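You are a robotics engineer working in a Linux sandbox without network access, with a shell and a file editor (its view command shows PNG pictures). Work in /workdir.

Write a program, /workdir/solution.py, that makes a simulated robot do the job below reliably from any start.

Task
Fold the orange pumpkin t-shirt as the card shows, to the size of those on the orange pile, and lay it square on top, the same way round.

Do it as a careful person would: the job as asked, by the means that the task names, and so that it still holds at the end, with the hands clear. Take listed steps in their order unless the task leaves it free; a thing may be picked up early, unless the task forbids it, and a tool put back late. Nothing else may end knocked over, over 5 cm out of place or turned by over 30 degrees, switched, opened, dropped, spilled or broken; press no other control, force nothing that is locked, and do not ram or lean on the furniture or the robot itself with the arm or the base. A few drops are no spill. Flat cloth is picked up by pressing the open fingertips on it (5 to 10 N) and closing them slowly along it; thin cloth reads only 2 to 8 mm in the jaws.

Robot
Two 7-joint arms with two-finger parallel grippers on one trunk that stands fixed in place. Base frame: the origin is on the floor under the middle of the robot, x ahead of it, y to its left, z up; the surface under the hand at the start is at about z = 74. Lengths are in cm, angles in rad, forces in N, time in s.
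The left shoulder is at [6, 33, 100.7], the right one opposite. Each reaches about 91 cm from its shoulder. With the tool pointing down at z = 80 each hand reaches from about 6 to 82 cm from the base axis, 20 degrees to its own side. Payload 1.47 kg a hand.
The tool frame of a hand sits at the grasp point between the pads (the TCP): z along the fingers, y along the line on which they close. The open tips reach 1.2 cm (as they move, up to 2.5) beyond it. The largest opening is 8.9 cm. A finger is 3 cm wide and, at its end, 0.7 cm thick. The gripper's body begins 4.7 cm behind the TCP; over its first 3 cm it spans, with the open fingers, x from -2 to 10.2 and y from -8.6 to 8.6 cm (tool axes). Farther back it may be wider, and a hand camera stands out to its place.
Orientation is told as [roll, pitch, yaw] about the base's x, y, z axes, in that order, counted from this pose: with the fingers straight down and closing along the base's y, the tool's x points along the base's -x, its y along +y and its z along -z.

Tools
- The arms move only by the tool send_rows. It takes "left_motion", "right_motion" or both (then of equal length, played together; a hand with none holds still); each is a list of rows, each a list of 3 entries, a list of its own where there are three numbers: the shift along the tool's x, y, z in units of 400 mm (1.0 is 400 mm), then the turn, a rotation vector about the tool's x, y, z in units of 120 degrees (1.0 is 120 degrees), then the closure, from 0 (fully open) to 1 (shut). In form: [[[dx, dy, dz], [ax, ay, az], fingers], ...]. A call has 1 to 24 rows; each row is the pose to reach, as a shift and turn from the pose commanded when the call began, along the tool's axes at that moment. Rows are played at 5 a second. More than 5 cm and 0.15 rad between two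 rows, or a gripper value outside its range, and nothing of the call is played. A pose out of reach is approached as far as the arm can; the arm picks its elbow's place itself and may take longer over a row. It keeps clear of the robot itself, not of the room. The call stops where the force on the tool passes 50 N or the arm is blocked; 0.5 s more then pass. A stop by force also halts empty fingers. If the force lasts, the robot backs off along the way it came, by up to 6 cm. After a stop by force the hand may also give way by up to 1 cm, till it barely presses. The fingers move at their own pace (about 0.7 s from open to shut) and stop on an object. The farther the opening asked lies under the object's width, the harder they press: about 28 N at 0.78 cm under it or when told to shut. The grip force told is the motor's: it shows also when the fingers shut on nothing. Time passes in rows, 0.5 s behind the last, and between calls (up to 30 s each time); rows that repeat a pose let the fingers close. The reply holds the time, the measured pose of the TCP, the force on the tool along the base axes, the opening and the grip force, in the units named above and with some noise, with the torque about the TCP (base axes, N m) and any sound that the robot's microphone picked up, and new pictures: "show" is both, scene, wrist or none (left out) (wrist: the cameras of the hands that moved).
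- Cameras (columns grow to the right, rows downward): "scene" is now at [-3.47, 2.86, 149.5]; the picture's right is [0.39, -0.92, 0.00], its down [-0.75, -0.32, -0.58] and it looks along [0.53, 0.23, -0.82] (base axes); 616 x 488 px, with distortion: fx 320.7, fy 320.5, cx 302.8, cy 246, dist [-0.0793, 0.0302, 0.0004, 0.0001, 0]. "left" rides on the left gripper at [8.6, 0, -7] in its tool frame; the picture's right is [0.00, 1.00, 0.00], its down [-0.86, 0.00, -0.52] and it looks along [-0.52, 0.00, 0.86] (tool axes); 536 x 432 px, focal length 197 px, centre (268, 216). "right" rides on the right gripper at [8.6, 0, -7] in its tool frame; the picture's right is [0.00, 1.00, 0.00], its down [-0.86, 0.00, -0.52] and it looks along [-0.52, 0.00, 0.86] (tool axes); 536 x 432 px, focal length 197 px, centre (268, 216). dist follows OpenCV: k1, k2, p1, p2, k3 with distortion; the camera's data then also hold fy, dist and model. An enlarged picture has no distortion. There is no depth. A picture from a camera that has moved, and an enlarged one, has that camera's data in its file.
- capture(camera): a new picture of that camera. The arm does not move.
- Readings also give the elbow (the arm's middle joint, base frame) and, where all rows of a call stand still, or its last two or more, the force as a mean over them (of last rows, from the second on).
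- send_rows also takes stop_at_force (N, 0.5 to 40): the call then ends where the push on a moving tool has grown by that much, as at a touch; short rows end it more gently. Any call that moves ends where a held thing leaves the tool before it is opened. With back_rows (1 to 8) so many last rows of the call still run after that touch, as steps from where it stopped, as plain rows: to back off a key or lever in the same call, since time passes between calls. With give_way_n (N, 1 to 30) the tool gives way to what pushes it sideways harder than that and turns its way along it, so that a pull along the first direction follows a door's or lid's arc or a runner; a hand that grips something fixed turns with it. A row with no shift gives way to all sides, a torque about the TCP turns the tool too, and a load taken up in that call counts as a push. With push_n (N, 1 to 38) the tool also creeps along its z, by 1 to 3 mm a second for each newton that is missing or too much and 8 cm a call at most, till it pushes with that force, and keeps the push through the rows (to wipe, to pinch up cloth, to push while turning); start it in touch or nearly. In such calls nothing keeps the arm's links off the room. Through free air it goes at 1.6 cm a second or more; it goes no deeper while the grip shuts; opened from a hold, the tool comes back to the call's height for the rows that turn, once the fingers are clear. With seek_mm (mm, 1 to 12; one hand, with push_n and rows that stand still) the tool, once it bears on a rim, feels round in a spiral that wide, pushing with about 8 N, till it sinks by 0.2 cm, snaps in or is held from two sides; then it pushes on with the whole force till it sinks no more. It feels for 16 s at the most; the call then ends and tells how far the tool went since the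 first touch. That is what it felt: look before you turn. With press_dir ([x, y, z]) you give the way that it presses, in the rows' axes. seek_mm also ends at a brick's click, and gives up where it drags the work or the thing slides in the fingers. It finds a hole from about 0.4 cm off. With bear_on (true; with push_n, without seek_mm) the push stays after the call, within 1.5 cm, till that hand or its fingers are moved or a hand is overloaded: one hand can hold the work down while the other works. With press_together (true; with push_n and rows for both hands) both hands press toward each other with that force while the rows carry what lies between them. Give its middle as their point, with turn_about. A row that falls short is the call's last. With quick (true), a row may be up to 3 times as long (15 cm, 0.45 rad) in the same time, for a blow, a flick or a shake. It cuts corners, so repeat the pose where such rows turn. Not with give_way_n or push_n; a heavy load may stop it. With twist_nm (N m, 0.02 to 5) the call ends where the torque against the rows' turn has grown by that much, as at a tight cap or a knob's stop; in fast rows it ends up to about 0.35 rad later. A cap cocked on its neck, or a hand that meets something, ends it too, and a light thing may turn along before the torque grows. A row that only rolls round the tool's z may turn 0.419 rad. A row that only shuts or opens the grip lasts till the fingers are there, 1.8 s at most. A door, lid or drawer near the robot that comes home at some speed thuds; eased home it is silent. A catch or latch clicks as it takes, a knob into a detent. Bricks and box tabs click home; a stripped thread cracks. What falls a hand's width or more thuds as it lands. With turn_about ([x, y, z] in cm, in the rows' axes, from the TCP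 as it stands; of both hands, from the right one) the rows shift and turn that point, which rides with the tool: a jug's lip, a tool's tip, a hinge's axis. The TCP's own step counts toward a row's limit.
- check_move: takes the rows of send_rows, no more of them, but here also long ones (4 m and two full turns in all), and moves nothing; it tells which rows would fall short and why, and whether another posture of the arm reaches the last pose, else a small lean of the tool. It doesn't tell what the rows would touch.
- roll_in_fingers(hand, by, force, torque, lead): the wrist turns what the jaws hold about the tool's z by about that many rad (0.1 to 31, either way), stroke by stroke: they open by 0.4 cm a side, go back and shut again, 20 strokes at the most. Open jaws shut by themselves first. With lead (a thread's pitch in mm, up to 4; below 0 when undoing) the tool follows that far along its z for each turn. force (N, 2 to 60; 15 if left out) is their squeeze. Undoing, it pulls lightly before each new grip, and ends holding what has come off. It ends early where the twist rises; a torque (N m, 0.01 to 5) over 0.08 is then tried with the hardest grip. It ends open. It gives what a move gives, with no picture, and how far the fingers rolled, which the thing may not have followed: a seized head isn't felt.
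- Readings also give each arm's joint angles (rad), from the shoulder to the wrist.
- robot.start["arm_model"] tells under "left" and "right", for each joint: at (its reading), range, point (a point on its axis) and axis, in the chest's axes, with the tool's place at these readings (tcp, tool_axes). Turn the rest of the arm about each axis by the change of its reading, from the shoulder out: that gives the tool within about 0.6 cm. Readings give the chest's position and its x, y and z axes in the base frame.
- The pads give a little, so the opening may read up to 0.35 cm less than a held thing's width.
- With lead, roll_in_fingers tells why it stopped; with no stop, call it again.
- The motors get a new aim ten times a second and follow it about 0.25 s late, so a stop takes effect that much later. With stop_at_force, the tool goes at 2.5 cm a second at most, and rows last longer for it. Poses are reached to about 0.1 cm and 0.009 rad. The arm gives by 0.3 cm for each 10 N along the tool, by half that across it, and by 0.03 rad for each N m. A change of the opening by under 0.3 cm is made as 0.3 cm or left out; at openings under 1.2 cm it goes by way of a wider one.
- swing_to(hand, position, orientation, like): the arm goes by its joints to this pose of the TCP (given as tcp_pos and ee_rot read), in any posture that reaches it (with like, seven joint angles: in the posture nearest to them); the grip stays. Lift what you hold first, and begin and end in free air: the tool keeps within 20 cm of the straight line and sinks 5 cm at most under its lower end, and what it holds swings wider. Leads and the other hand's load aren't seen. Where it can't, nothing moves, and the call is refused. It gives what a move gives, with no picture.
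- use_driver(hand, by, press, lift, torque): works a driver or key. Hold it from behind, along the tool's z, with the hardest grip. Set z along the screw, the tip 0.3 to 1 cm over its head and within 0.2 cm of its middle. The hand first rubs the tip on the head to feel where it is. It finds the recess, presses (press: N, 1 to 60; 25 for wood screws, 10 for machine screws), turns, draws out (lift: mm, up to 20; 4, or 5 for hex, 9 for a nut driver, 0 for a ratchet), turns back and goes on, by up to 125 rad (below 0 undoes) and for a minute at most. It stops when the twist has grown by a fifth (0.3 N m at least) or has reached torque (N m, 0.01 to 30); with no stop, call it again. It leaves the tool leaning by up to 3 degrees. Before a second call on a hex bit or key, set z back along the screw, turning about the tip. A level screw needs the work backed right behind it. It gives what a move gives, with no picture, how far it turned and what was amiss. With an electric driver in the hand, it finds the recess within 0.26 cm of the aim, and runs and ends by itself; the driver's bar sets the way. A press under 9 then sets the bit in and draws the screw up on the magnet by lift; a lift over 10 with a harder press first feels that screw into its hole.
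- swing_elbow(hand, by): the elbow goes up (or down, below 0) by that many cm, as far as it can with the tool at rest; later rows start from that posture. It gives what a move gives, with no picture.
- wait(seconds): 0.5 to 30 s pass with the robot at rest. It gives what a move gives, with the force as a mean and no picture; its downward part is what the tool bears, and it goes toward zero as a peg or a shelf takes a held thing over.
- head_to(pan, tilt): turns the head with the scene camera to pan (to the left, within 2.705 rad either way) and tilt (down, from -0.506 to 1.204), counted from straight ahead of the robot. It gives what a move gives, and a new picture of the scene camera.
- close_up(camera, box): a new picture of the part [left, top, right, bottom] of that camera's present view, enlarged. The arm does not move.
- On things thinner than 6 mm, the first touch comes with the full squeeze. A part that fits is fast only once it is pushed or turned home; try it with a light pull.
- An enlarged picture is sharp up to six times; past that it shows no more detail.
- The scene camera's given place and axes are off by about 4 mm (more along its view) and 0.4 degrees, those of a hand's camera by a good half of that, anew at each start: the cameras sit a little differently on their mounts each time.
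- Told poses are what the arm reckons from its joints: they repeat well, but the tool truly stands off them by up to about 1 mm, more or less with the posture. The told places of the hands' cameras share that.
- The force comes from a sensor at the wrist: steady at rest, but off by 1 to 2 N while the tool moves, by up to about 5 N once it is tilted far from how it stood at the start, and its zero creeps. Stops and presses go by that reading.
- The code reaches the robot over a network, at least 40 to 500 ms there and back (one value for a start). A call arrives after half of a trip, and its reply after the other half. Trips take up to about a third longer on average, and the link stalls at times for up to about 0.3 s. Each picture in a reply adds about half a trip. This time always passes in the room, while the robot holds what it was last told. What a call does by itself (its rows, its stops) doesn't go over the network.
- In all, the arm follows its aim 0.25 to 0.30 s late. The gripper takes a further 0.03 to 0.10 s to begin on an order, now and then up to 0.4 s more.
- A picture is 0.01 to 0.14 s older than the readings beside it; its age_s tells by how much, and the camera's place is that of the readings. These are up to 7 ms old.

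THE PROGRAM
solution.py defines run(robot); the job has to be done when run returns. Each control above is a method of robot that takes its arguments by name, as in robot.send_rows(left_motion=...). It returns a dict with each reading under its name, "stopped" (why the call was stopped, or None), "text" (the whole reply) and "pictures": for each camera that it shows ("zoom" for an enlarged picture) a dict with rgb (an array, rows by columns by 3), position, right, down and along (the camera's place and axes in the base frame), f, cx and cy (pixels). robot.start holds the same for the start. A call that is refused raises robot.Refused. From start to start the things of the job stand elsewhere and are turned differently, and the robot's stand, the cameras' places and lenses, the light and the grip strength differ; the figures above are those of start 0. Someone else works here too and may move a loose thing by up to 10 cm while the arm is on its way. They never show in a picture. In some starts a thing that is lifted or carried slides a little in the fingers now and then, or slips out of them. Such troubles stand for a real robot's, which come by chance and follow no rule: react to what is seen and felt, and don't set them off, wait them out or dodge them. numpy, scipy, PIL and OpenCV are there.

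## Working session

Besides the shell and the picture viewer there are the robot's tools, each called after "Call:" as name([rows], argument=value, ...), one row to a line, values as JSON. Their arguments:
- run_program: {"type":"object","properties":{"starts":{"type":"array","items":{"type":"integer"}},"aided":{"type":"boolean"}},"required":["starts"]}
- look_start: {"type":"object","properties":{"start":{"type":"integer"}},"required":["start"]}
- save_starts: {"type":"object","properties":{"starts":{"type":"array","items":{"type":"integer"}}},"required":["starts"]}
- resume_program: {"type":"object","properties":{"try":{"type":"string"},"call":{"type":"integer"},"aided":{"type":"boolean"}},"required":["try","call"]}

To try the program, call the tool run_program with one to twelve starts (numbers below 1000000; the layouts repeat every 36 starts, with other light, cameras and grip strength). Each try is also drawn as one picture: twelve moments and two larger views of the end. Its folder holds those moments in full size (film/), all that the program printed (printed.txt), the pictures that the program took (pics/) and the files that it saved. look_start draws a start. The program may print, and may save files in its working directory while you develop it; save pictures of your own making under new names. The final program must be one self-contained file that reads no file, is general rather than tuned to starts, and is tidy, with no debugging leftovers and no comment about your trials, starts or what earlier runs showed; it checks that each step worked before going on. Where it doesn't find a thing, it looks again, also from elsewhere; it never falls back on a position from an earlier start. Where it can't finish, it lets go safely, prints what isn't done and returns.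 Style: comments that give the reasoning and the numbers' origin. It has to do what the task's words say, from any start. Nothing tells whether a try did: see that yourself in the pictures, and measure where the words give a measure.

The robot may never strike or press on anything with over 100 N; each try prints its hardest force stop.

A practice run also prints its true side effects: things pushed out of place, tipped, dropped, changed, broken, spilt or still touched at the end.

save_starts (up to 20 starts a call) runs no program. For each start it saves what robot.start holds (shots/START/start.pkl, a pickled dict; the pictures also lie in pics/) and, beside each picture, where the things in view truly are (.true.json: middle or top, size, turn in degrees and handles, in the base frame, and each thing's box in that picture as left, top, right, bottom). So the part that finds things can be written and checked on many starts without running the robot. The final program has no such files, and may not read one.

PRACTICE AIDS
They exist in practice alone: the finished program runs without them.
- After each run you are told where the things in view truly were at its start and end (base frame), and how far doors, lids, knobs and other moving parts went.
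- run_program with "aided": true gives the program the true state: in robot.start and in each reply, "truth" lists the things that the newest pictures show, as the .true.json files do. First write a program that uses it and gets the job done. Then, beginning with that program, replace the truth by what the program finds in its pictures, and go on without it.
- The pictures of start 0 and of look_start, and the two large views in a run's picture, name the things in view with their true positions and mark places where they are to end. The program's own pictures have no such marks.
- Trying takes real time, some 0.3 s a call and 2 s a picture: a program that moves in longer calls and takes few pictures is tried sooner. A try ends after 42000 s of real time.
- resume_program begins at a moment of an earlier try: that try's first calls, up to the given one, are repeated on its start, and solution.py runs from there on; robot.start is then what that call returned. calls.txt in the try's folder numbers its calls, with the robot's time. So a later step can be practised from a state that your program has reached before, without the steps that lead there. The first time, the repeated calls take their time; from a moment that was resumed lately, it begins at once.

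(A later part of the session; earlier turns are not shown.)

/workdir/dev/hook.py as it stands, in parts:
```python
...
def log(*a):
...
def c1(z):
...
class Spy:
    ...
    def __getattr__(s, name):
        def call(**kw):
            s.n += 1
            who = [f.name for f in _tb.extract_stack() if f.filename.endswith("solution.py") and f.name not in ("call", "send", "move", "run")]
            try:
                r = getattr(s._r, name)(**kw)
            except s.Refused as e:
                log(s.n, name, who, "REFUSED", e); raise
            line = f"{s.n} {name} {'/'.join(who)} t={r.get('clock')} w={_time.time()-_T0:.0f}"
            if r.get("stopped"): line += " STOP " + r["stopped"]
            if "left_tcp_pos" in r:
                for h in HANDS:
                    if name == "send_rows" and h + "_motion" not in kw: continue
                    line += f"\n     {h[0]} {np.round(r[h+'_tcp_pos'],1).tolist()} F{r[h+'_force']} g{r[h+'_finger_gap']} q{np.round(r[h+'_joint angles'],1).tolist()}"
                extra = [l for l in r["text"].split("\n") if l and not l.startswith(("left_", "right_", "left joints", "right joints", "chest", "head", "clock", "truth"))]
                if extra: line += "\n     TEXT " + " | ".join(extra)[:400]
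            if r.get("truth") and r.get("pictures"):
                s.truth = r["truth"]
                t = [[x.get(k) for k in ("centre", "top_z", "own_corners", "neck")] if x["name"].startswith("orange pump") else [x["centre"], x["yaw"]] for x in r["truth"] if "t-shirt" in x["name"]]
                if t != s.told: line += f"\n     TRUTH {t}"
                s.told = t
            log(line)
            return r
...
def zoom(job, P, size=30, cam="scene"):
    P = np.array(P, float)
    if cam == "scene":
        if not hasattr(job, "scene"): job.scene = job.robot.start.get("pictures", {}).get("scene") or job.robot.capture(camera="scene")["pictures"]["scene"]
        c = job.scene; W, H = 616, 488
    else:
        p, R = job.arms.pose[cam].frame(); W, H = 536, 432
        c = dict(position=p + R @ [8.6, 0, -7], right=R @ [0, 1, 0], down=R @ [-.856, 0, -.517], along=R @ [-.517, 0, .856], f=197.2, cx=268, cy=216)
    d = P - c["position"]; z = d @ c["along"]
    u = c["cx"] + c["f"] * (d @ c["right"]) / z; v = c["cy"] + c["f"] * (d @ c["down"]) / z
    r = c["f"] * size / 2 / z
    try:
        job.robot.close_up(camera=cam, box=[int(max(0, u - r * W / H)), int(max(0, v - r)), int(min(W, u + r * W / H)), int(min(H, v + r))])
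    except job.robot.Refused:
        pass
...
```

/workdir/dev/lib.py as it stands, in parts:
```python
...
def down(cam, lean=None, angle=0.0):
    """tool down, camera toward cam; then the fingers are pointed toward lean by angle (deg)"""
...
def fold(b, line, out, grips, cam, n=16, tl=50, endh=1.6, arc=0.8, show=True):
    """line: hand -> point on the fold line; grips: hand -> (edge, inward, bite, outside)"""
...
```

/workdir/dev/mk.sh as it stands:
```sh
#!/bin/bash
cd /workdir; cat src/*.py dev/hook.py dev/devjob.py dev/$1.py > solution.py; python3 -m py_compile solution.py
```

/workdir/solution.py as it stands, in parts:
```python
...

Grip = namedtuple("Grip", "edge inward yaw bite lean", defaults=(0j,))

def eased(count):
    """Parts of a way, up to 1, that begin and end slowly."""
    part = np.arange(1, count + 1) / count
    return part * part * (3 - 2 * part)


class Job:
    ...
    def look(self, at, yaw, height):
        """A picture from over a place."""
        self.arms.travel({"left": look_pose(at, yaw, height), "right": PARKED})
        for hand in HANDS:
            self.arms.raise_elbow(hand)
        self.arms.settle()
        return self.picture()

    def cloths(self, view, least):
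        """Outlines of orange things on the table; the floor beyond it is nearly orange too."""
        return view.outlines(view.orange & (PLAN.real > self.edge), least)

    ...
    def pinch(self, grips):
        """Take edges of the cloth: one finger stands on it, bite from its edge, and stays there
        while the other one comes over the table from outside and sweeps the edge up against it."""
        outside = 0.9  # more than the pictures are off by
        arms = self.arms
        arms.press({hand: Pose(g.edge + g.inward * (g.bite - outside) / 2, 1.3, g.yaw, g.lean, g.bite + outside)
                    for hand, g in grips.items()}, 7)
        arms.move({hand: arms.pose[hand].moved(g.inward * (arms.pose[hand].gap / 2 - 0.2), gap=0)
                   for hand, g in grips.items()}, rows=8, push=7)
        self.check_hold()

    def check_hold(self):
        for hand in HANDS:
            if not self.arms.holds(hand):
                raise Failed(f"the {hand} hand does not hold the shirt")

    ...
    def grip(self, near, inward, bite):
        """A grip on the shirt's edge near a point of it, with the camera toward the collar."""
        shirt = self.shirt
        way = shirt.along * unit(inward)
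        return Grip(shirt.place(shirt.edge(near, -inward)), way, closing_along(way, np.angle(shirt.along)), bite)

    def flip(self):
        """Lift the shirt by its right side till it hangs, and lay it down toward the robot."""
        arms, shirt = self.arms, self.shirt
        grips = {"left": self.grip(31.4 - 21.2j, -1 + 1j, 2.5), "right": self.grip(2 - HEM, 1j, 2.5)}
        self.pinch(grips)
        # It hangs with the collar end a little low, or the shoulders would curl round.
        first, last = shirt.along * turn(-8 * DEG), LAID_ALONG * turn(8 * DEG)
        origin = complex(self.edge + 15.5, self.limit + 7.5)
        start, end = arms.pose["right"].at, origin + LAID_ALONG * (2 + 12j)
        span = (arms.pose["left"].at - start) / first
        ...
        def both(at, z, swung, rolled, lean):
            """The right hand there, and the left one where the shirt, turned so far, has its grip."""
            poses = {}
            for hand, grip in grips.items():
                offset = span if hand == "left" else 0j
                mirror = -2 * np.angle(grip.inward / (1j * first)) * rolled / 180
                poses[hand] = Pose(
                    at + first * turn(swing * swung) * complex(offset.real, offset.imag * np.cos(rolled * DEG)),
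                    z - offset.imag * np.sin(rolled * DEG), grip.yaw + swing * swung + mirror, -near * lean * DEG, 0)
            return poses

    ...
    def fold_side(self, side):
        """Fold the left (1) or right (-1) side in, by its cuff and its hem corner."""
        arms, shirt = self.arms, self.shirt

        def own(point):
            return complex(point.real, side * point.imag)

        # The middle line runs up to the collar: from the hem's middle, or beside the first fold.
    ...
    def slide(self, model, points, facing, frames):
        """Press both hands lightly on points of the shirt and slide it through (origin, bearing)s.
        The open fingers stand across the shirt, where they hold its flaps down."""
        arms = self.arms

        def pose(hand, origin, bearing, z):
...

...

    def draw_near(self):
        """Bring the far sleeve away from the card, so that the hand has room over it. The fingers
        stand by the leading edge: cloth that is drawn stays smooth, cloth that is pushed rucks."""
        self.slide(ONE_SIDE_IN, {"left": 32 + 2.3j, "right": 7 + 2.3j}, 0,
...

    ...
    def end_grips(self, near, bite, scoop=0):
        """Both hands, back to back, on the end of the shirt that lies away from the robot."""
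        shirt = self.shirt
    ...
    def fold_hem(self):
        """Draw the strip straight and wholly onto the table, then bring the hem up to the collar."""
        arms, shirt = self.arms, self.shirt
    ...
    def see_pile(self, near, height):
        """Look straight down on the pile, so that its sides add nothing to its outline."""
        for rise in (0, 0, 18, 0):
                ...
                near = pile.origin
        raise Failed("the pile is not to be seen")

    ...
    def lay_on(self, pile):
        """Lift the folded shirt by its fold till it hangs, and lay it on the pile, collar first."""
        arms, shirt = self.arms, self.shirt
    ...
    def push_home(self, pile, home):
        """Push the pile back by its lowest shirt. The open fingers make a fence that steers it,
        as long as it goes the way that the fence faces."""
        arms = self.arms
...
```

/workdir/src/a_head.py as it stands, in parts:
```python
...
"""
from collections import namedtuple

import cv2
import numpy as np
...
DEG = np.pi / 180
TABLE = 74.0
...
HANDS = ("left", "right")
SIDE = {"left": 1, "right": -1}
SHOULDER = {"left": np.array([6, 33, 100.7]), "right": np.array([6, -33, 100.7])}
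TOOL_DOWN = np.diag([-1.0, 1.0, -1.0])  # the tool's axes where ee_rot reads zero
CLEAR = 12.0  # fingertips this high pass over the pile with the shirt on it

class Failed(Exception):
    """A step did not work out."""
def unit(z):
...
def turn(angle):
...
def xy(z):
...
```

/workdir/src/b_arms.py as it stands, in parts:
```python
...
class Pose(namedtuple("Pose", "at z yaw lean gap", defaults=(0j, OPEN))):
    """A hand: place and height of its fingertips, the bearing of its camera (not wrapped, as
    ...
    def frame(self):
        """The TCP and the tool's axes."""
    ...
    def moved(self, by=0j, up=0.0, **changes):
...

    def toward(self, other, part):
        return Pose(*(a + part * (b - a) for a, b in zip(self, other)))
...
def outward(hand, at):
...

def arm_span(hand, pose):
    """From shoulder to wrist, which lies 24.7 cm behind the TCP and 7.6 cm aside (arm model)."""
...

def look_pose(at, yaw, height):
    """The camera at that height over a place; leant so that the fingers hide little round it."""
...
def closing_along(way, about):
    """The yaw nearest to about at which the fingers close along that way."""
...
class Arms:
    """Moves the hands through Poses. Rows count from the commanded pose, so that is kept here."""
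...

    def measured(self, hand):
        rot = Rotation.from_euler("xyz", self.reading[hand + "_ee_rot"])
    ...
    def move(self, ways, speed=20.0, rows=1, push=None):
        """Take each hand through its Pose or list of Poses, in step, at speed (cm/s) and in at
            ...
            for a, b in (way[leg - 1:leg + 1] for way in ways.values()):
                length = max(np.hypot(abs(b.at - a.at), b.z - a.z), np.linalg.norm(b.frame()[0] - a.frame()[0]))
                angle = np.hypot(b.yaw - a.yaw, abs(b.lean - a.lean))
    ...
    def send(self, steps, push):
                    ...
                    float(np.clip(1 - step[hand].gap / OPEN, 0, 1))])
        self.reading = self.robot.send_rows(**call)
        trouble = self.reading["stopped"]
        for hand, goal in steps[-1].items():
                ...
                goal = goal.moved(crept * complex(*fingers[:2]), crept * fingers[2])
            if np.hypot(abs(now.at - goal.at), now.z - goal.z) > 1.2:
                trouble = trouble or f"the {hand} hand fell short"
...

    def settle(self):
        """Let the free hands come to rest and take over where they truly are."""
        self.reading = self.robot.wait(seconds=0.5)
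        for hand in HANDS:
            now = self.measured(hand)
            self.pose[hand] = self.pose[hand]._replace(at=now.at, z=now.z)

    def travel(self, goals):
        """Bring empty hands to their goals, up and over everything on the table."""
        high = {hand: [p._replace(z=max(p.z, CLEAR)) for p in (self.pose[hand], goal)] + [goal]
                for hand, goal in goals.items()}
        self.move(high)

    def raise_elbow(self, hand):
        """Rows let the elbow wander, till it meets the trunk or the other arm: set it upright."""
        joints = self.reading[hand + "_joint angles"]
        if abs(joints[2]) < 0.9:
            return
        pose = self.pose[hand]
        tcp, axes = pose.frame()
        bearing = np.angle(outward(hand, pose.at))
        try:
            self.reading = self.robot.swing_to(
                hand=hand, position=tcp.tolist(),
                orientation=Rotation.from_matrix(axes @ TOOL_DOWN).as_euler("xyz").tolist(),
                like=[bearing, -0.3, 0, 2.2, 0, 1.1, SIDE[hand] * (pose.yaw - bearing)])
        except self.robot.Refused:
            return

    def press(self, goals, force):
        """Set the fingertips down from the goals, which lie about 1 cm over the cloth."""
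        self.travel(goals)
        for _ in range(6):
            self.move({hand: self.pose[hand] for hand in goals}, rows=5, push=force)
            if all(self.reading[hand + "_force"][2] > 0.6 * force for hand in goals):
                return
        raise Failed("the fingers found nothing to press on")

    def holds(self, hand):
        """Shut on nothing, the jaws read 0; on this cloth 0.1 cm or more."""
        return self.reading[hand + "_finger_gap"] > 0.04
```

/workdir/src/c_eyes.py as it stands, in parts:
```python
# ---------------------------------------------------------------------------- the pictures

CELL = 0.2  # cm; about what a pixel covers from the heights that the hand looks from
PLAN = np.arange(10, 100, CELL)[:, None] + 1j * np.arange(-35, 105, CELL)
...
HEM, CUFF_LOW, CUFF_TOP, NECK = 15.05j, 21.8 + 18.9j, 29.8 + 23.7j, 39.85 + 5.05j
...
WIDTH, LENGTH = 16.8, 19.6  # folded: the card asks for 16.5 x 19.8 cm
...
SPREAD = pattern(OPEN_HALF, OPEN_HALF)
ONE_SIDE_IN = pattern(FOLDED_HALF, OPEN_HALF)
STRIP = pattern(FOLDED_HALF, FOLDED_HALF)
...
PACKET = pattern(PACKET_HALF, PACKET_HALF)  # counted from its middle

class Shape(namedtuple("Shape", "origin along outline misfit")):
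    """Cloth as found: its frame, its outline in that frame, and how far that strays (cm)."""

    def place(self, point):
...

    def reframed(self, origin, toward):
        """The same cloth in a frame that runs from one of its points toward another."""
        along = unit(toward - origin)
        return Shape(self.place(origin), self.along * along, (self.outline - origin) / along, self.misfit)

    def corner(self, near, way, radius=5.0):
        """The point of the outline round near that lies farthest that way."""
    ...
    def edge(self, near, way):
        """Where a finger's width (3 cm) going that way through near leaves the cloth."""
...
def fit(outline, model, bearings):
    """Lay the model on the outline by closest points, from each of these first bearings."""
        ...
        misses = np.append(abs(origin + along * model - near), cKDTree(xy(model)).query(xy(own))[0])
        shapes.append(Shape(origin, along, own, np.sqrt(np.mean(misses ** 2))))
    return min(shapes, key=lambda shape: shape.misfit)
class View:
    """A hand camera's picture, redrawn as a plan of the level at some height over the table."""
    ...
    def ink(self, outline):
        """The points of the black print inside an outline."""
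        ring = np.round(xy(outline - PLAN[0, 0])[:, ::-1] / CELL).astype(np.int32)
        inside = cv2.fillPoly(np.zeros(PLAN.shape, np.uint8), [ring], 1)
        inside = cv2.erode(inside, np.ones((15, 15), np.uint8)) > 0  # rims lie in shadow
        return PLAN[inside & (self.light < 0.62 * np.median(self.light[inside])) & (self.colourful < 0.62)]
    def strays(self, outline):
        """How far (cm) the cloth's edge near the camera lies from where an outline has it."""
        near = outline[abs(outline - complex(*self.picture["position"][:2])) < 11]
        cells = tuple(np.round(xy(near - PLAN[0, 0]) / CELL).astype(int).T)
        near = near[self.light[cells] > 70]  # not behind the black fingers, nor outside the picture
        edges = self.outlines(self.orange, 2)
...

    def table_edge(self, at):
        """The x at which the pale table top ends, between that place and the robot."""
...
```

```bash
cd /workdir; cp -r src /tmp/src_031; python3 - <<'E'
s=open('src/b_arms.py').read()
i=s.index('def arm_span'); j=s.index('def look_pose')
s=s[:i]+'''def strain(hand, pose):
    """1 where a pose lies too far for the arm, -1 where it lies too near, else 0."""
    tcp, axes = pose.frame()
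    # By the arm model, the wrist lies 24.7 cm behind the TCP and 7.6 cm aside, and from 13.4 to
    # 64.9 cm from the shoulder. With the wrist far ahead, hand and forearm come into one line,
    # and there the arm's joints flip.
    x, y, ahead = axes.T @ (tcp - SHOULDER[hand]) - [0, 0, 24.7]
    span = np.hypot(np.hypot(x, y) - 7.6, ahead)
    return 1 if span > 63 else -1 if span < 16 or ahead > span ** 2 / 100 else 0


def in_reach(hand, pose, way=None):
    """The pose with its fingers leant outward (or that way) or back, as little as reaching it takes."""
    way = strain(hand, pose) * (way or outward(hand, pose.at))
    for angle in np.arange(0, 60 * DEG, DEG):
        leant = pose._replace(lean=pose.lean + angle * way)
        if not strain(hand, leant):
            return leant
    raise Failed(f"the {hand} hand cannot reach ({pose.at.real:.0f}, {pose.at.imag:.0f})")


'''+s[j:]
s=s.replace('''    def toward(self, other, part):''','''    def distance(self, other):
        return np.hypot(abs(other.at - self.at), other.z - self.z)

    def toward(self, other, part):''')
s=s.replace("max(np.hypot(abs(b.at - a.at), b.z - a.z), np.linalg","max(a.distance(b), np.linalg")
s=s.replace("if np.hypot(abs(now.at - goal.at), now.z - goal.z) > 1.2:","if now.distance(goal) > 1.2:")
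s=s.replace("self.reading = self.robot.send_rows(**call)\n","self.order(self.robot.send_rows, **call)\n")
s=s.replace('''    def measured(self, hand):''','''    def order(self, control, **arguments):
        try:
            self.reading = control(**arguments)
        except self.robot.Refused as refusal:
            raise Failed(str(refusal)) from refusal

    def measured(self, hand):''')
i=s.index('    def settle'); j=s.index('    def press')
s=s[:i]+'''    def settle(self):
        """Let the free hands come to rest and take over where they truly are."""
        self.order(self.robot.wait, seconds=0.5)
        for hand in HANDS:
            now = self.measured(hand)
            self.pose[hand] = self.pose[hand]._replace(at=now.at, z=now.z)

    def swing(self, hand, pose):
        """Go to a pose in free air by the joints, with the elbow up and the forearm not twisted."""
        pose = in_reach(hand, pose)
        tcp, axes = pose.frame()
        bearing = np.angle(outward(hand, pose.at))
        self.order(self.robot.swing_to, hand=hand, position=tcp.tolist(),
                   orientation=Rotation.from_matrix(axes @ TOOL_DOWN).as_euler("xyz").tolist(),
                   like=[bearing, -0.3, 0, 2.2, 0, 1.1, SIDE[hand] * (pose.yaw - bearing)])
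        self.pose[hand] = (self.measured(hand) if self.reading["stopped"] else pose)._replace(gap=self.pose[hand].gap)

    def raise_elbows(self, hands):
        """Rows let the elbow wander, till it meets the trunk or the other arm: set it upright."""
        for hand in hands:
            joints = self.reading[hand + "_joint angles"]
            if max(abs(joints[2]), abs(joints[4])) > 1.15 or joints[5] < 0:
                with suppress(Failed):
                    self.swing(hand, self.pose[hand])

    def travel(self, goals):
        """Bring empty hands to their goals, up and over everything on the table."""
        def high(pose):
            return pose._replace(z=max(pose.z, CLEAR))

        if any(self.pose[hand].z < CLEAR for hand in goals):
            self.move({hand: high(self.pose[hand]) for hand in goals})
            self.raise_elbows(goals)
        try:
            self.move({hand: high(goal) for hand, goal in goals.items()})
        except Failed:
            for hand, goal in goals.items():
                self.swing(hand, high(goal))
        self.raise_elbows(goals)
        if any(goal.z < CLEAR for goal in goals.values()):
            self.move(goals)

'''+s[j:]
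open('src/b_arms.py','w').write(s)

s=open('src/a_head.py').read()
s=s.replace("from collections import namedtuple\n","from collections import namedtuple\nfrom contextlib import suppress\n")
s=s.replace("CLEAR = 12.0  # fingertips this high pass over the pile with the shirt on it","CLEAR = 13.5  # a swing may sink by 5 cm from here, and still passes over the pile with the shirt on it")
open('src/a_head.py','w').write(s)

s=open('src/c_eyes.py').read()
s=s.replace('''class Shape(namedtuple("Shape", "origin along outline misfit")):
    """Cloth as found: its frame, its outline in that frame, and how far that strays (cm)."""
''','''def area(outline):
    return cv2.contourArea(xy(outline).astype(np.float32))


def cells(points):
    """Rows and columns of the plan."""
    return np.round(xy(points - PLAN[0, 0]) / CELL).astype(np.int32)


class Shape(namedtuple("Shape", "origin along outline model misfit")):
    """Cloth as found: its frame, its outline in that frame, and how far (cm) that strays from a model."""
''')
s=s.replace("return Shape(self.place(origin), self.along * along, (self.outline - origin) / along, self.misfit)","return self._replace(origin=self.place(origin), along=self.along * along, outline=(self.outline - origin) / along)")
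s=s.replace("Shape(origin, along, own, np.sqrt","Shape(origin, along, own, model, np.sqrt")
s=s.replace('''        ring = np.round(xy(outline - PLAN[0, 0])[:, ::-1] / CELL).astype(np.int32)
        inside = cv2.fillPoly(np.zeros(PLAN.shape, np.uint8), [ring], 1)
''','''        inside = cv2.fillPoly(np.zeros(PLAN.shape, np.uint8), [cells(outline)[:, ::-1].copy()], 1)
''')
s=s.replace('''        cells = tuple(np.round(xy(near - PLAN[0, 0]) / CELL).astype(int).T)
        near = near[self.light[cells] > 70]''','''        near = near[self.light[tuple(cells(near).T)] > 70]''')
i=s.index('    def table_edge')
s=s[:i]+'''    def printed(self, outline):
        """Whether the face shows: of its 25 cm2, 5 or more are seen even from far off."""
        return len(self.ink(outline)) * CELL ** 2 > 3

    def paleness(self, at):
        """The green of each cell against that of the table round a place."""
        green = self.rgb[..., 1]
        table = (self.colourful < 0.3) & (self.light > 60) & (abs(PLAN - at) < 25)
        return green / np.median(green[table])

    def table_edge(self, at):
        """The x at which the pale table top ends, between that place and the robot."""
        beside = abs(PLAN[0].imag - at.imag) < 30
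        share = ((self.colourful < 0.3) & (self.paleness(at) > 0.65))[:, beside].mean(1)
        x = PLAN[:, 0].real
        off = x[(share < 0.2) & (x < at.real - 10)]
        return off.max() if len(off) else None

'''
open('src/c_eyes.py','w').write(s)
E
cat > src/d_job.py <<'E'

# ---------------------------------------------------------------------------- the job

PARKED = Pose(35 - 24j, 20, 60 * DEG)  # the right hand, out of the left camera's way
# Lying nearly across the robot, the shirt has its hem by the right hand and its sleeves by the
# left one, and just fits between the table's edge and the card, which stands 45 cm behind that.
LAID_ALONG = turn(70 * DEG)
TAPER = 0.6  # the hem end is folded this much narrower, so that it stays hidden under the front
SPACING = 6.0  # hands back to back stand this far to either side of the middle
SPLAY = 4 * DEG  # and they lean apart, for the wrists are thicker than the hands
PILE_TOP = 4.0

Grip = namedtuple("Grip", "edge inward yaw bite lean", defaults=(0j,))


def eased(count):
    """Parts of a way, up to 1, that begin and end slowly."""
    part = np.arange(1, count + 1) / count
    return part * part * (3 - 2 * part)


class Job:
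    def __init__(self, robot):
        self.robot = robot
        self.arms = Arms(robot)
        self.edge = None  # x of the table's near edge
        self.limit = None  # y of the nearest thing to the right of the shirt
        self.shirt = None  # its Shape, as last seen
        self.face_up = None
        self.pile = None  # the pile's Shape, as last seen
        self.home = None  # and where it belongs, while it is away from there
        self.laid = False
        self.doubted = None  # an outline that seemed to have moved

    # ------------------------------------------------------------------------ looking

    def picture(self):
        return self.robot.capture(camera="left")["pictures"]["left"]

    def look(self, at, yaw, height):
        """A picture from over a place."""
        self.arms.travel({"right": PARKED, "left": look_pose(at, yaw, height)})
        self.arms.settle()
        return self.picture()

    def cloths(self, view, least):
        """Outlines of orange things on the table; the floor beyond it is nearly orange too."""
        return view.outlines(view.orange & (PLAN.real > self.edge), least)

    def piles(self, view):
        """Folded shirts, face up. Their print lies toward the fold, away from the collar."""
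        return [fit(o, PACKET, [unit(o.mean() - view.ink(o).mean())])
                for o in self.cloths(view, 200) if area(o) < 550 and view.printed(o)]

    def survey(self):
        """Find the table's edge, the shirt, the room there is beside it, and the pile."""
        for at in (55 + 30j, 55 + 48j, 48 + 15j):
            view = View(self.look(at, 0, 58))
            self.edge = view.table_edge(at)
            if self.edge is None:
                continue
            shapes = [fit(o, SPREAD, turn(np.arange(8) * 45 * DEG)) for o in self.cloths(view, 700)]
            self.shirt = min(shapes, key=lambda shape: shape.misfit, default=None)
            self.pile = min(self.piles(View(view.picture, PILE_TOP)), key=lambda shape: shape.misfit, default=self.pile)
            if self.pile is None or self.shirt is None or self.shirt.misfit > 1.5:
                continue
            outline = self.shirt.place(self.shirt.outline)
            beside = (abs(PLAN.real - self.edge - 21) < 19) & (PLAN.imag < outline.imag.min() - 1)
            things = view.outlines(beside & (view.paleness(at) < 0.55), 10)
            self.limit = max([outline.imag.min() - 20] + [thing.imag.max() for thing in things])
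            self.face_up = view.printed(outline)
            return
        raise Failed("the spread shirt or its pile is not to be seen")

    def see_shirt(self, middle, along):
        """Look at the shirt, which should lie about there, and tell by its area how far it is folded."""
        for height in (46, 56, 46):
            view = View(self.look(middle, 70 * DEG, height), 0.8)
            outlines = [o for o in self.cloths(view, 200)
                        if o.mean().imag > self.limit and (area(o) > 550 or not view.printed(o))]
            if not outlines:
                middle = (middle + complex(self.edge + 20, self.limit + 30)) / 2
                continue
            outline = min(outlines, key=lambda o: abs(o.mean() - middle))
            model = min((SPREAD, ONE_SIDE_IN, STRIP, PACKET), key=lambda m: abs(area(m) - area(outline)))
            shirt = fit(outline, model, along * turn(np.array([0, 0.5, 1])))
            if abs(outline.mean() - middle) < 12 and shirt.misfit < 2.2:
                self.shirt, self.face_up = shirt, view.printed(outline)
                return
            middle = outline.mean()
        raise Failed("the shirt does not lie in any shape of the card")

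    def see_pile(self, near):
        """Look straight down on the pile, so that its sides add nothing to its outline."""
        for height in (40, 40, 56, 40):
            view = View(self.look(near, 0, height), PILE_TOP + 1.5 * self.laid)
            pile = min(self.piles(view), key=lambda shape: abs(shape.origin - near), default=None)
            if pile is None:
                continue
            if abs(pile.origin - near) < 5 and pile.misfit < 1.8:
                return pile
            near = pile.origin
        raise Failed("the pile is not to be seen")

    # ------------------------------------------------------------------------ handling

    def press_on(self, shape, goals, force, height=0.8):
        """Set the fingers on a thing, and see that nobody has moved it while they were on their way."""
        self.arms.press(goals, force)
        outline = shape.place(shape.outline)
        confirmed = self.doubted is not None and abs(self.doubted.mean() - outline.mean()) < 1
        if not confirmed and View(self.picture(), height).strays(outline) > 1.7:
            self.doubted = outline
            raise Failed("the cloth does not lie where it was seen")

    def pinch(self, grips):
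        """Take edges of the cloth: one finger stands on it, bite from its edge, and stays there
        while the other one comes over the table from outside and sweeps the edge up against it."""
        outside = 0.9  # more than the pictures are off by
        arms = self.arms
        self.press_on(self.shirt, {
            hand: Pose(g.edge + g.inward * (g.bite - outside) / 2, 1.3, g.yaw, g.lean, g.bite + outside)
            for hand, g in grips.items()}, 7)
        arms.move({hand: arms.pose[hand].moved(g.inward * (arms.pose[hand].gap / 2 - 0.2), gap=0)
                   for hand, g in grips.items()}, rows=8, push=7)
        self.check_hold()

    def check_hold(self):
        for hand in HANDS:
            if not self.arms.holds(hand):
                raise Failed(f"the {hand} hand does not hold the shirt")

    def follow(self, stations, speed):
        self.arms.move({hand: [station[hand] for station in stations] for hand in HANDS}, speed)

    def reached(self, stations):
        return int(np.argmin([station["left"].distance(self.arms.pose["left"]) for station in stations]))

    def lift(self, stations, speed):
        """Take the pinched cloth up. If a hand loses it, the other one puts it back the way it came."""
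        start = {hand: self.arms.pose[hand].moved(up=1.5) for hand in HANDS}
        try:
            self.follow(stations, speed)
            self.check_hold()
        except Failed:
            self.follow(stations[:self.reached(stations)][::-1] + [start], speed)
            raise

    def lay(self, stations, speed):
        """Bring the held cloth down. If a hand loses it now, the other one goes on with it."""
        try:
            self.follow(stations, speed)
        except Failed:
            self.follow(stations[self.reached(stations):], speed)

    def let_go(self, away):
        """Open and draw off over the cloth's edge, which strokes the pinched lip flat."""
        arms = self.arms
        arms.move({hand: arms.pose[hand].moved(0.8 * away[hand], gap=3) for hand in HANDS}, rows=3)
        arms.move({hand: arms.pose[hand].moved(4 * away[hand], 0.5) for hand in HANDS}, 10)

    def set_down(self):
        """After a mishap: lower whatever is still held, and open the hands."""
        arms = self.arms
        shut = {hand: pose for hand, pose in arms.pose.items() if pose.gap == 0}
        if shut:
            with suppress(Failed):
                arms.move({hand: pose._replace(z=min(pose.z, PILE_TOP + 3)) for hand, pose in shut.items()}, 10)
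            arms.move({hand: arms.pose[hand]._replace(gap=4) for hand in shut}, rows=4)

    def slide(self, points, facing, frames):
        """Press both hands lightly on points of the shirt and slide it through (origin, bearing)s.
        The open fingers stand across the shirt, where they hold its flaps down."""
        arms, shirt = self.arms, self.shirt

        def pose(hand, origin, bearing, z):
            return Pose(origin + turn(bearing) * points[hand], z, bearing + facing)

        self.press_on(shirt, {hand: pose(hand, shirt.origin, shirt.bearing(), 1.2) for hand in HANDS}, 4)
        arms.move({hand: [pose(hand, *frame, arms.pose[hand].z) for frame in frames] for hand in HANDS}, 10, push=4)
        origin, bearing = frames[-1]
        self.see_shirt(origin + turn(bearing) * shirt.model.mean(), turn(bearing))

    def side_grip(self, near, inward, bite):
        """A grip on the shirt's edge near a point of it, with the camera toward the collar."""
        shirt = self.shirt
        way = shirt.along * unit(inward)
        return Grip(shirt.place(shirt.edge(near, -inward)), way, closing_along(way, shirt.bearing()), bite)

    def end_grips(self, near, bite, scoop=0):
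        """Both hands, back to back, on the end of the shirt that lies away from the robot."""
        shirt = self.shirt
        ahead = -shirt.along
        return {hand: Grip(shirt.place(shirt.edge(near - 1j * SPACING * side, -1)), shirt.along,
                           np.angle(ahead) + side * 90 * DEG, bite, -ahead * (scoop + 1j * side * SPLAY))
                for hand, side in SIDE.items()}

    # ------------------------------------------------------------------------ the card's steps

    def flip(self):
        """Lift the shirt by its right side till it hangs, and lay it down toward the robot."""
        arms, shirt = self.arms, self.shirt
        grips = {"left": self.side_grip(28.3 - 23j, 1j, 3), "right": self.side_grip(2 - HEM, 1j, 3)}
        self.pinch(grips)
        # It hangs with the collar end a little low, or the shoulders would curl round.
        tilt = turn(12 * DEG)
        first, last = shirt.along / tilt, LAID_ALONG * tilt
        origin = complex(self.edge + 15, self.limit + 7.5)
        start, end = arms.pose["right"].at, origin + LAID_ALONG * (2 + 12j)
        span = (arms.pose["left"].at - start) / first
        drop = ((shirt.place(shirt.outline) - start) / first).imag.max()
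        swing = np.angle(last / first)
        near = 1j * last

        def both(at, z, swung, rolled, lean):
            """The right hand there, and the left one where the shirt, turned so far, has its grip."""
            poses = {}
            for hand, grip in grips.items():
                offset = span if hand == "left" else 0j
                mirror = -2 * np.angle(grip.inward / (1j * first)) * rolled / 180
                poses[hand] = Pose(
                    at + first * turn(swing * swung) * complex(offset.real, offset.imag * np.cos(rolled * DEG)),
                    z - offset.imag * np.sin(rolled * DEG), grip.yaw + swing * swung + mirror, -near * lean * DEG, 0)
            return poses

        top = end - near * (drop - 1)
        self.lift([both(start, 2.2, 0, 20, 0), both(start + 3j * first, 10, 0.1, 60, 0),
                   both(0.55 * start + 0.45 * top, 0.75 * drop, 0.7, 80, 25), both(top, drop + 0.5, 1, 90, 40)], 16)
        self.lay([both(end - near * drop * out, drop * high, 1, rolled, lean) for out, high, rolled, lean in (
            (0.85, 0.9, 92, 40), (0.46, 0.53, 110, 30), (0.17, 0.24, 140, 15), (0, 0.07, 180, 0))], 16)
        self.let_go({hand: 1j * LAID_ALONG for hand in HANDS})
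        self.see_shirt(origin + LAID_ALONG * SPREAD.mean(), LAID_ALONG)

    def fold_side(self, side):
        """Fold the left (1) or right (-1) side in, by its cuff and its hem corner."""
        arms, shirt = self.arms, self.shirt

        def own(point):
            return complex(point.real, side * point.imag)

        # The middle line runs up to the collar: from the hem's middle, or beside the first fold.
        collar = (shirt.corner(NECK, 1 + 0.2j, 2.5) + shirt.corner(NECK.conjugate(), 1 - 0.2j, 2.5)) / 2
        left, right = shirt.edge(3 + (HEM if side > 0 else 0.5j * WIDTH), 1j), shirt.edge(3 - HEM, -1j)
        foot = (left + right) / 2 if side > 0 else left - 0.5j * (WIDTH - TAPER)
        shirt = self.shirt = shirt.reframed(foot - 3, collar)
        grips = {"left": self.side_grip(own(0.35 * CUFF_LOW + 0.65 * CUFF_TOP), own(-1j * (CUFF_TOP - CUFF_LOW)), V["cuff"]),
                 "right": self.side_grip(shirt.corner(own(HEM), own(-1 + 1j)) + 2, own(-1j), 2.0)}
        self.pinch(grips)
        stations = []
        for part in eased(14):
            station = {}
            for hand, grip in grips.items():
                start = arms.pose[hand].at
                point = own((start - shirt.origin) / shirt.along)
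                # The bend itself takes up 0.7 cm of the flap.
                radius = point.imag - (WIDTH - TAPER * (1 - point.real / 30)) / 2 - 0.35
                landing = 1.7 if hand == "right" else V["land"][side > 0]
                across = -1j * side * shirt.along
                station[hand] = Pose(
                    start + across * radius * (1 - np.cos(np.pi * part)),
                    0.3 + (landing - 0.3) * part + 0.8 * radius * np.sin(np.pi * part),
                    grip.yaw - 2 * np.angle(grip.inward / across) * part, -across * 25 * DEG * part, 0)
            stations.append(station)
        self.lift(stations[:4], 24)
        self.lay(stations[4:], 24)
        self.let_go({hand: -shirt.along * np.conj(grip.inward / shirt.along) for hand, grip in grips.items()})
        self.see_shirt(shirt.place((ONE_SIDE_IN if side > 0 else STRIP).mean()), shirt.along)

    def draw_near(self):
        """Bring the far sleeve away from the card, so that the hand has room over it. The fingers
        stand by the leading edge: cloth that is drawn stays smooth, cloth that is pushed rucks."""
        self.slide({"left": 32 + 1.8j, "right": 7 + 1.8j}, 0, [(complex(self.edge + 11.5, self.limit + 8), 84 * DEG)])

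    def strip_origin(self, bearing):
        """Where the hem lies, for the strip to have that bearing and its collar by the table's edge."""
        return complex(self.edge - 36 * np.cos(bearing) + 12 * np.sin(bearing), self.limit + 8 - 3.5 * np.cos(bearing))

    def turn_strip(self):
        """Swing the hem away from the robot, so that the hands can take it side by side."""
        bearings = np.linspace(self.shirt.bearing(), np.pi, 6)[1:]
        self.slide({"left": 31, "right": 6}, -np.pi, [(self.strip_origin(bearing), bearing) for bearing in bearings])

    def fold_hem(self):
        """Draw the strip straight and wholly onto the table, then bring the hem up to the collar."""
        arms, shirt = self.arms, self.shirt
        self.pinch(self.end_grips(0, 2.4))
        start = dict(arms.pose)
        pull, radius = 5.0, 16.0

        def station(angle):
            return {hand: pose.moved(shirt.along * (radius * (1 - np.cos(angle)) - pull),
                                     z=1.5 + 1.7 * angle / np.pi + 0.85 * radius * np.sin(angle),
                                     lean=pose.lean - shirt.along * 15 * DEG * (1 - angle / np.pi))
                    for hand, pose in start.items()}

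        self.lift([station(angle * DEG) for angle in range(0, 91, 10)], 14)
        self.lay([station(angle * DEG) for angle in range(100, 181, 10)], 14)
        self.let_go({hand: shirt.along for hand in HANDS})
        self.see_shirt(shirt.place(NECK.real - LENGTH / 2 - pull), shirt.along)

    def fetch_pile(self):
        """The right hand cannot reach the pile: slide it beside the folded shirt for a while."""
        arms = self.arms
        pile = self.pile = self.see_pile(self.pile.origin)
        goal = complex(np.clip(pile.origin.real, 48, 50), self.shirt.place(self.shirt.outline).imag.max() + 11.5)
        self.press_on(pile, {"left": Pose(pile.origin, PILE_TOP + 0.5, pile.bearing())}, 4, PILE_TOP)
        self.home = self.home or pile
        arms.move({"left": arms.pose["left"]._replace(at=goal, yaw=0)}, 10, push=3)
        self.pile = self.see_pile(goal)

    def turn_onto_pile(self):
        """Lift the folded shirt by its fold till it hangs, and lay it on the pile, collar first."""
        arms, shirt, pile = self.arms, self.shirt, self.pile
        self.pinch(self.end_grips(-LENGTH / 2, 3.1, 12 * DEG))
        self.lift([{hand: arms.pose[hand].moved(shirt.along * back, z=z) for hand in HANDS}
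                   for back, z in ((0.5, 4), (4, 11), (10, 17), (12, 21), (8, PILE_TOP + 21))], 14)
        self.picture()

        def both(u, z, lean):
            poses = {hand: Pose(pile.place(u + 1j * SPACING * side), PILE_TOP + z,
                                pile.bearing() + side * 90 * DEG, pile.along * (lean * DEG - 1j * side * SPLAY), 0)
                     for hand, side in SIDE.items()}
            # Both hands lean alike, and only round the fold's own line, or they would wring it.
            more = in_reach("right", poses["right"], pile.along).lean - poses["right"].lean
            return {hand: pose._replace(lean=pose.lean + more) for hand, pose in poses.items()}

        self.lay([both(9.5, 21, 20), both(9.5, 17, 20)], 12)
        self.lay([both(2, 10, 20), both(-3, 4.5, 20), both(-7.2, 2.4, 20)], 9)
        arms.move({hand: arms.pose[hand].moved(-2.0 * pile.along, 0.8, gap=5) for hand in HANDS}, rows=4)
        self.laid = True
        arms.move({hand: arms.pose[hand].moved(-2.0 * pile.along, 5, lean=0j) for hand in HANDS}, 10)

    def push_home(self):
        """Push the pile back by its lowest shirt. The open fingers make a fence that steers it,
        as long as it goes the way that the fence faces."""
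        arms, pile, home = self.arms, self.pile, self.home
        third = 1j * abs(home.origin - pile.origin) / 3
        a, b, c, d = pile.origin, pile.place(third), home.place(-third), home.origin

        def fence(origin, along, back=0.0):
            return Pose(origin - along * (0.5 + 1j * (10.3 + back)), 0.9, np.angle(1j * along), 1j * along * 24 * DEG)

        arms.travel({"left": fence(pile.origin, pile.along, 4)})
        arms.move({"left": fence(pile.origin, pile.along)}, 5)
        arms.move({"left": [fence((1 - t) ** 3 * a + 3 * t * (1 - t) * ((1 - t) * b + t * c) + t ** 3 * d,
                                  unit((1 - t) ** 2 * (b - a) + 2 * t * (1 - t) * (c - b) + t ** 2 * (d - c)) / 1j)
                            for t in np.arange(1, 25) / 24]}, 12)
        arms.move({"left": fence(home.origin, home.along, 4)}, 10)

    def next_step(self):
        """Do what the shirt, as it was last seen, calls for."""
        shirt = self.shirt
        if shirt.model is SPREAD:
            self.flip() if self.face_up else self.fold_side(1)
        elif shirt.model is ONE_SIDE_IN:
            self.draw_near() if shirt.place(CUFF_TOP.conjugate()).real > self.edge + 41 else self.fold_side(-1)
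        elif shirt.model is STRIP:
            astray = abs(shirt.origin - self.strip_origin(np.pi)) > 4 or abs(shirt.bearing() - np.pi) > 10 * DEG
            self.turn_strip() if astray else self.fold_hem()
        elif self.home is None:
            self.fetch_pile()
        else:
            self.turn_onto_pile()

    def fold_and_lay(self):
        for _ in range(14):  # eight steps, and some to spare
            try:
                self.next_step()
            except Failed as trouble:
                print(f"Looking again, as {trouble}.")
                self.set_down()
                if not self.laid:
                    self.see_shirt(self.shirt.place(self.shirt.outline.mean()), self.shirt.along)
            if self.laid:
                return
        raise Failed("too many steps have gone wrong")

E
python3 - <<'E'
s=open('/workdir/src/c_eyes.py').read()
s=s.replace('''    def reframed(''','''    def bearing(self):
        """The collar's direction, counted from -90 to 270 degrees: the shirt is turned only in between."""
        return np.angle(self.along / 1j) + np.pi / 2

    def reframed(''')
open('/workdir/src/c_eyes.py','w').write(s)
E
cat > dev/devjob.py <<'E'
class Dev(Job):
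    def see_shirt(self, middle, along):
        Job.see_shirt(self, middle, along)
        s = self.shirt; o = s.outline; m = s.place(s.model.mean())
        log("SEEN", c1(s.origin), f"{np.angle(s.along)/DEG:.1f} off {c1((m-middle)/along)} misfit {s.misfit:.2f} area {area(o):.0f}/{area(s.model):.0f} up {self.face_up} u {o.real.min():.1f}..{o.real.max():.1f} v {o.imag.min():.1f}..{o.imag.max():.1f}", self.top())
        self.keep(s, zoom(self, [m.real, m.imag, 74], 28 if s.model is PACKET else 52, "left"), 1.5 if s.model is PACKET else .8)
    def top(self):
        return [t["top_z"] for t in self.robot.truth or [] if t["name"].startswith("orange pump")]
    def see_pile(self, near):
        s = Job.see_pile(self, near); o = s.outline
        log("SEEN PILE", c1(s.origin), f"{np.angle(s.along)/DEG:.1f} off {c1(s.origin-near)} misfit {s.misfit:.2f} u {o.real.min():.1f}..{o.real.max():.1f} v {o.imag.min():.1f}..{o.imag.max():.1f}", self.top())
        if self.laid:
            m = s.origin; self.keep(s, zoom(self, [m.real, m.imag, 79], 29, "left"), 6)
        return s
    def keep(self, s, p, h):
        if p is None: return
        mid, k = (0j, 16) if s.model is PACKET else (20 + 0j, 8)
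        g = (mid.real + (184 - np.arange(368))[:, None] / k) + 1j * ((200 - np.arange(400)) / k)
        W = s.place(g)
        rays = np.dstack([W.real, W.imag, np.full(W.shape, TABLE + h)]) - p['position']; d = rays @ p['along']
        im = cv2.remap(np.asarray(p['rgb']), (p['cx'] - .5 + p['f'] * (rays @ p['right']) / d).astype(np.float32), (p['cy'] - .5 + p['f'] * (rays @ p['down']) / d).astype(np.float32), cv2.INTER_CUBIC)[:, :, ::-1].copy()
        for q in s.model[::3]: cv2.circle(im, (int(200 - q.imag * k), int(184 - (q - mid).real * k)), 1, (255, 0, 0), -1)
        self.kept = getattr(self, "kept", 0) + 1
        cv2.imwrite(f"k{self.kept:02d}.png", im)
_strays = View.strays
def _s(self, o):
    r = _strays(self, o); log(f"strays {r:.2f}"); return r
View.strays = _s
E
python3 - <<'E'
s=open('/workdir/dev/hook.py').read()
s=s.replace("        job.robot.close_up(camera=cam, box=[int(max(0, u - r * W / H)), int(max(0, v - r)), int(min(W, u + r * W / H)), int(min(H, v + r))])","        return job.robot.close_up(camera=cam, box=[int(max(0, u - r * W / H)), int(max(0, v - r)), int(min(W, u + r * W / H)), int(min(H, v + r))])['pictures']['zoom']")
s=s.replace('("call", "send", "move", "run")','("call", "send", "move", "run", "order", "next_step", "fold_and_lay", "follow")')
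open('/workdir/dev/hook.py','w').write(s)
E
cat > dev/t_all.py <<'E'
V = dict(cuff=3.0, land=(3.2, 2.5))
def run(robot):
    import os
    s = int(os.getcwd().split("start")[-1])
    V.update({41: dict(land=(2.3, 1.7)), 55: dict(land=(2.3, 1.7))}.get(s, {}))
    robot = Spy(robot)
    job = Dev(robot)
    try:
        job.survey(); log("NOTE", V, job.face_up, job.edge, job.limit, c1(job.pile.origin))
        job.fold_and_lay()
        job.see_pile(job.pile.origin)
        zoom(job, [job.pile.origin.real, job.pile.origin.imag, 78], 28)
        job.push_home()
        job.see_pile(job.home.origin)
    except Failed as e: print(e); log(_tb.format_exc())
E
dev/mk.sh t_all
cat > dev/fake.py <<'E'
# a crude stand-in for the robot: perfect kinematics, pictures drawn from a scripted list of cloth states
import sys, types
src=open(sys.argv[1]).read()
M=types.ModuleType('m'); import os; os.makedirs('/tmp/fk/start7',exist_ok=True); os.chdir('/tmp/fk/start7'); exec(compile(src,'solution.py','exec'),M.__dict__)
globals().update({k:v for k,v in M.__dict__.items() if not k.startswith('__')})
import traceback
EDGE,LIM,HOME,FAULT=float(sys.argv[2]),float(sys.argv[3]),complex(sys.argv[4]),sys.argv[5:]
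class Fake:
    class Refused(Exception): pass
    def __init__(s):
        s.p={'left':Pose(40+42j,29,np.pi).frame(),'right':Pose(39+4j,31,np.pi).frame()}; s.gap={'left':8.9,'right':8.9}; s.f={h:0 for h in HANDS}
        s.yaw={h:np.pi for h in HANDS}
        s.shirt=(SPREAD,complex(EDGE+3,LIM+40),1+0j,True); s.pile=(HOME,turn(.1)); s.start=s.read(); s.t=0; s.count={}; s.lost=False; s.roll={h:[0,0] for h in HANDS}; s.lean={}
    def read(s):
        r={'stopped':None,'text':'','clock':getattr(s,'t',0)}
        for h in HANDS:
            p,R=s.p[h]; r[h+'_tcp_pos']=np.array(p); r[h+'_ee_rot']=Rotation.from_matrix(R@TOOL_DOWN).as_euler('xyz'); r[h+'_force']=[0,0,s.f[h]]
            s.yaw[h]+=np.angle(complex(*R[:2,0])/turn(s.yaw[h]))
            q7=SIDE[h]*(s.yaw[h]-np.angle(outward(h,complex(*(p-24.7*R[:,2])[:2]))))
            if hasattr(s,'roll'): s.roll[h]=[min(s.roll[h][0],q7),max(s.roll[h][1],q7)]
            r[h+'_finger_gap']=s.gap[h] if s.gap[h]>.3 else 0 if s.lost and h=='right' else .3; r[h+'_joint angles']=[0,0,0,2,0,1,q7]
        return r
    def wait(s,seconds): s.t+=seconds; return s.read()
    def swing_to(s,hand,position,orientation,like): s.p[hand]=(np.array(position),Rotation.from_euler('xyz',orientation).as_matrix()@TOOL_DOWN); return s.read()
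    def send_rows(s,push_n=0,**kw):
        who=[f.name for f in traceback.extract_stack()]; stop=None
        step=[w for w in who if w in('flip','fold_side','draw_near','turn_strip','fold_hem','fetch_pile','turn_onto_pile','push_home')]; step=step[0] if step else ''
        for h in HANDS:
            rows=kw.get(h+'_motion')
            if not rows: continue
            assert len(rows)<=24
            p,R=s.p[h]; lp,lR=p,R
            for d,a,g in rows:
                q,Q=p+R@np.array(d)*40,R@Rotation.from_rotvec(np.array(a)*120*DEG).as_matrix()
                assert np.linalg.norm(q-lp)<=5 and Rotation.from_matrix(lR.T@Q).magnitude()<=.15,(who,np.linalg.norm(q-lp))
                lp,lR=q,Q
            s.p[h]=(q,Q); s.gap[h]=8.9*(1-g); s.f[h]=push_n; n=len(rows)
            if 'pinch' in who and push_n: s.lean[step+h[0]]=round(np.arccos(-Q[2,2]-1e-9)/DEG)
        s.t+=n/5+.7
        for f in list(FAULT):
            a,b,c=f.split(':')
            if a==step and b in who:
                FAULT.remove(f)
                if c=='lost': s.lost=True; stop='lost'
                if c=='miss': s.lost=True
                if c=='stop': stop='force'
                if c=='refuse': raise s.Refused('no')
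                if c=='shirt': s.shirt=(s.shirt[0],s.shirt[1]+3+4j,*s.shirt[2:])
                if c=='pile': s.pile=(s.pile[0]+3-3j,s.pile[1])
                if c=='gone': s.shirt=None
        m=s.shirt and s.shirt[0]
        if 'see_shirt' in who or 'see_pile' in who: s.lost=False
        elif 'lay' in who and s.shirt:
            o,a=s.shirt[1:3]
            if step=='flip': s.shirt=(SPREAD,complex(EDGE+15,LIM+7.5),LAID_ALONG,False)
            if step=='fold_side' and not stop: s.shirt=(ONE_SIDE_IN if m is SPREAD else STRIP,o,a,False)
            if step=='fold_hem' and m is STRIP: s.shirt=(PACKET,o+a*25,a,False)
            if step=='turn_onto_pile': s.shirt=None
        elif push_n and 'press' not in who:
            if step=='draw_near': s.shirt=(m,complex(EDGE+11.5,LIM+8),turn(84*DEG),False)
            if step=='turn_strip': s.shirt=(m,complex(EDGE+36,LIM+11.5),turn(181*DEG),False)
            if step=='fetch_pile': s.pile=(complex(*s.p['left'][0][:2]),1+0j)
        if step=='push_home' and 'travel' not in who and n>6:
            p,R=s.p['left']; t=p+1.24*R[:,2]; d=unit(complex(*R[:2,2])); s.pile=(complex(*t[:2])+10.3*d,d/1j)
        r=s.read(); r['stopped']=stop; return r
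    def capture(s,camera):
        p,R=s.p['left']; c=dict(position=p+R@[8.6,0,-7],right=R@[0,1,0],down=R@[-.856,0,-.517],along=R@[-.517,0,.856],f=197.2,cx=268,cy=216)
        v,u=np.mgrid[:432,:536]; d=((u+.5-268)/197.2)[...,None]*c['right']+((v+.5-216)/197.2)[...,None]*c['down']+c['along']
        def at(h): k=(74+h-c['position'][2])/np.minimum(d[...,2],-1e-3); return c['position'][0]+k*d[...,0]+1j*(c['position'][1]+k*d[...,1])
        def inside(poly,W):
            g=np.zeros((800,800),np.uint8); cv2.fillPoly(g,[np.round(xy(poly)*8+400).astype(np.int32)],1)
            return g[np.clip(W.imag*8+400.5,0,799).astype(int),np.clip(W.real*8+400.5,0,799).astype(int)]>0
        W=at(0); im=np.where((W.real>EDGE)[...,None],[220,215,205],[50,45,40]).astype(np.uint8)
        im[(abs(W.real-EDGE-15)<5)&(abs(W.imag-LIM+2.4)<2.4)]=[100,50,150]
        if s.shirt:
            m,o,a,up=s.shirt; Z=(at(.6)-o)/a; im[inside(m,Z)]=[210,110,50]
            if up: im[(abs(Z.real-26)<1)&(abs(Z.imag)<4)]=[60,50,45]
        Z=(at(4)-s.pile[0])/s.pile[1]; im[inside(PACKET,Z)]=[210,110,50]; im[(abs(Z.real+3.5)<1)&(abs(Z.imag)<4)]=[60,50,45]
        return {'pictures':{camera:dict(c,rgb=im)}}
    def close_up(s,camera,box): return {'pictures':{'zoom':s.capture('left')['pictures']['left']}}
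f=Fake(); M.run(f); print('t',round(f.t),'pile',np.round(f.pile[0],1),'shirt',s.shirt and round(area(s.shirt[0])),'roll',{h:np.round(v,2).tolist() for h,v in f.roll.items()},f.lean,'unused',FAULT)
E
for a in "24.5 0 42+76j" "34.5 0 64+76j" "34.5 -10 64+64j"; do python3 dev/fake.py solution.py $a 2>&1 | tail -5; done; grep -E "SEEN|strays" /tmp/fk/start7/log.txt | cut -c1-130
```

```text
Traceback (most recent call last):
  File "/workdir/dev/fake.py", line 81, in <module>
    f=Fake(); M.run(f); print('t',round(f.t),'pile',np.round(f.pile[0],1),'shirt',s.shirt and round(area(s.shirt[0])),'roll',{h:np.round(v,2).tolist() for h,v in f.roll.items()},f.lean,'unused',FAULT)
                                                                                  ^
NameError: name 's' is not defined. Did you mean: 'os'?
Traceback (most recent call last):
  File "/workdir/dev/fake.py", line 81, in <module>
    f=Fake(); M.run(f); print('t',round(f.t),'pile',np.round(f.pile[0],1),'shirt',s.shirt and round(area(s.shirt[0])),'roll',{h:np.round(v,2).tolist() for h,v in f.roll.items()},f.lean,'unused',FAULT)
                                                                                  ^
NameError: name 's' is not defined. Did you mean: 'os'?
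Traceback (most recent call last):
  File "/workdir/dev/fake.py", line 81, in <module>
    f=Fake(); M.run(f); print('t',round(f.t),'pile',np.round(f.pile[0],1),'shirt',s.shirt and round(area(s.shirt[0])),'roll',{h:np.round(v,2).tolist() for h,v in f.roll.items()},f.lean,'unused',FAULT)
                                                                                  ^
NameError: name 's' is not defined. Did you mean: 'os'?
strays 0.20
SEEN (49.5,-2.5) 70.1 off (-0.2,0.0) misfit 0.22 area 1254/1279 up False u 0.1..39.6 v -23.3..23.3 []
strays 0.20
SEEN (49.5,-2.5) 69.9 off (0.0,-0.0) misfit 0.22 area 943/965 up False u 0.1..39.6 v -23.4..8.4 []
strays 0.20
SEEN (46.0,-2.0) 84.0 off (-0.2,0.0) misfit 0.22 area 942/965 up False u 0.1..39.5 v -23.2..8.4 []
strays 0.23
SEEN (46.0,-2.0) 84.0 off (0.0,-0.1) misfit 0.22 area 632/651 up False u 0.0..39.5 v -8.4..8.4 []
strays 0.20
SEEN (71.9,1.5) -179.0 off (-1.3,0.5) misfit 0.91 area 585/651 up False u 1.5..37.3 v -8.4..8.4 []
strays 0.20
SEEN (45.5,1.1) -179.1 off (0.7,0.1) misfit 0.22 area 299/310 up False u -9.7..9.4 v -8.3..8.3 []
SEEN PILE (64.0,64.0) 5.7 off (-0.0,0.0) misfit 0.18 u -9.8..9.6 v -8.5..8.4 []
strays 0.00
SEEN PILE (50.1,20.9) -0.0 off (0.1,-0.0) misfit 0.18 u -9.7..9.5 v -8.3..8.3 []
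strays 0.20
SEEN PILE (50.1,20.9) 0.2 off (0.0,0.0) misfit 0.52 u -9.3..9.1 v -7.9..7.9 []
SEEN PILE (63.6,63.9) 5.6 off (-0.4,-0.1) misfit 0.50 u -9.5..9.1 v -8.1..8.1 []
```

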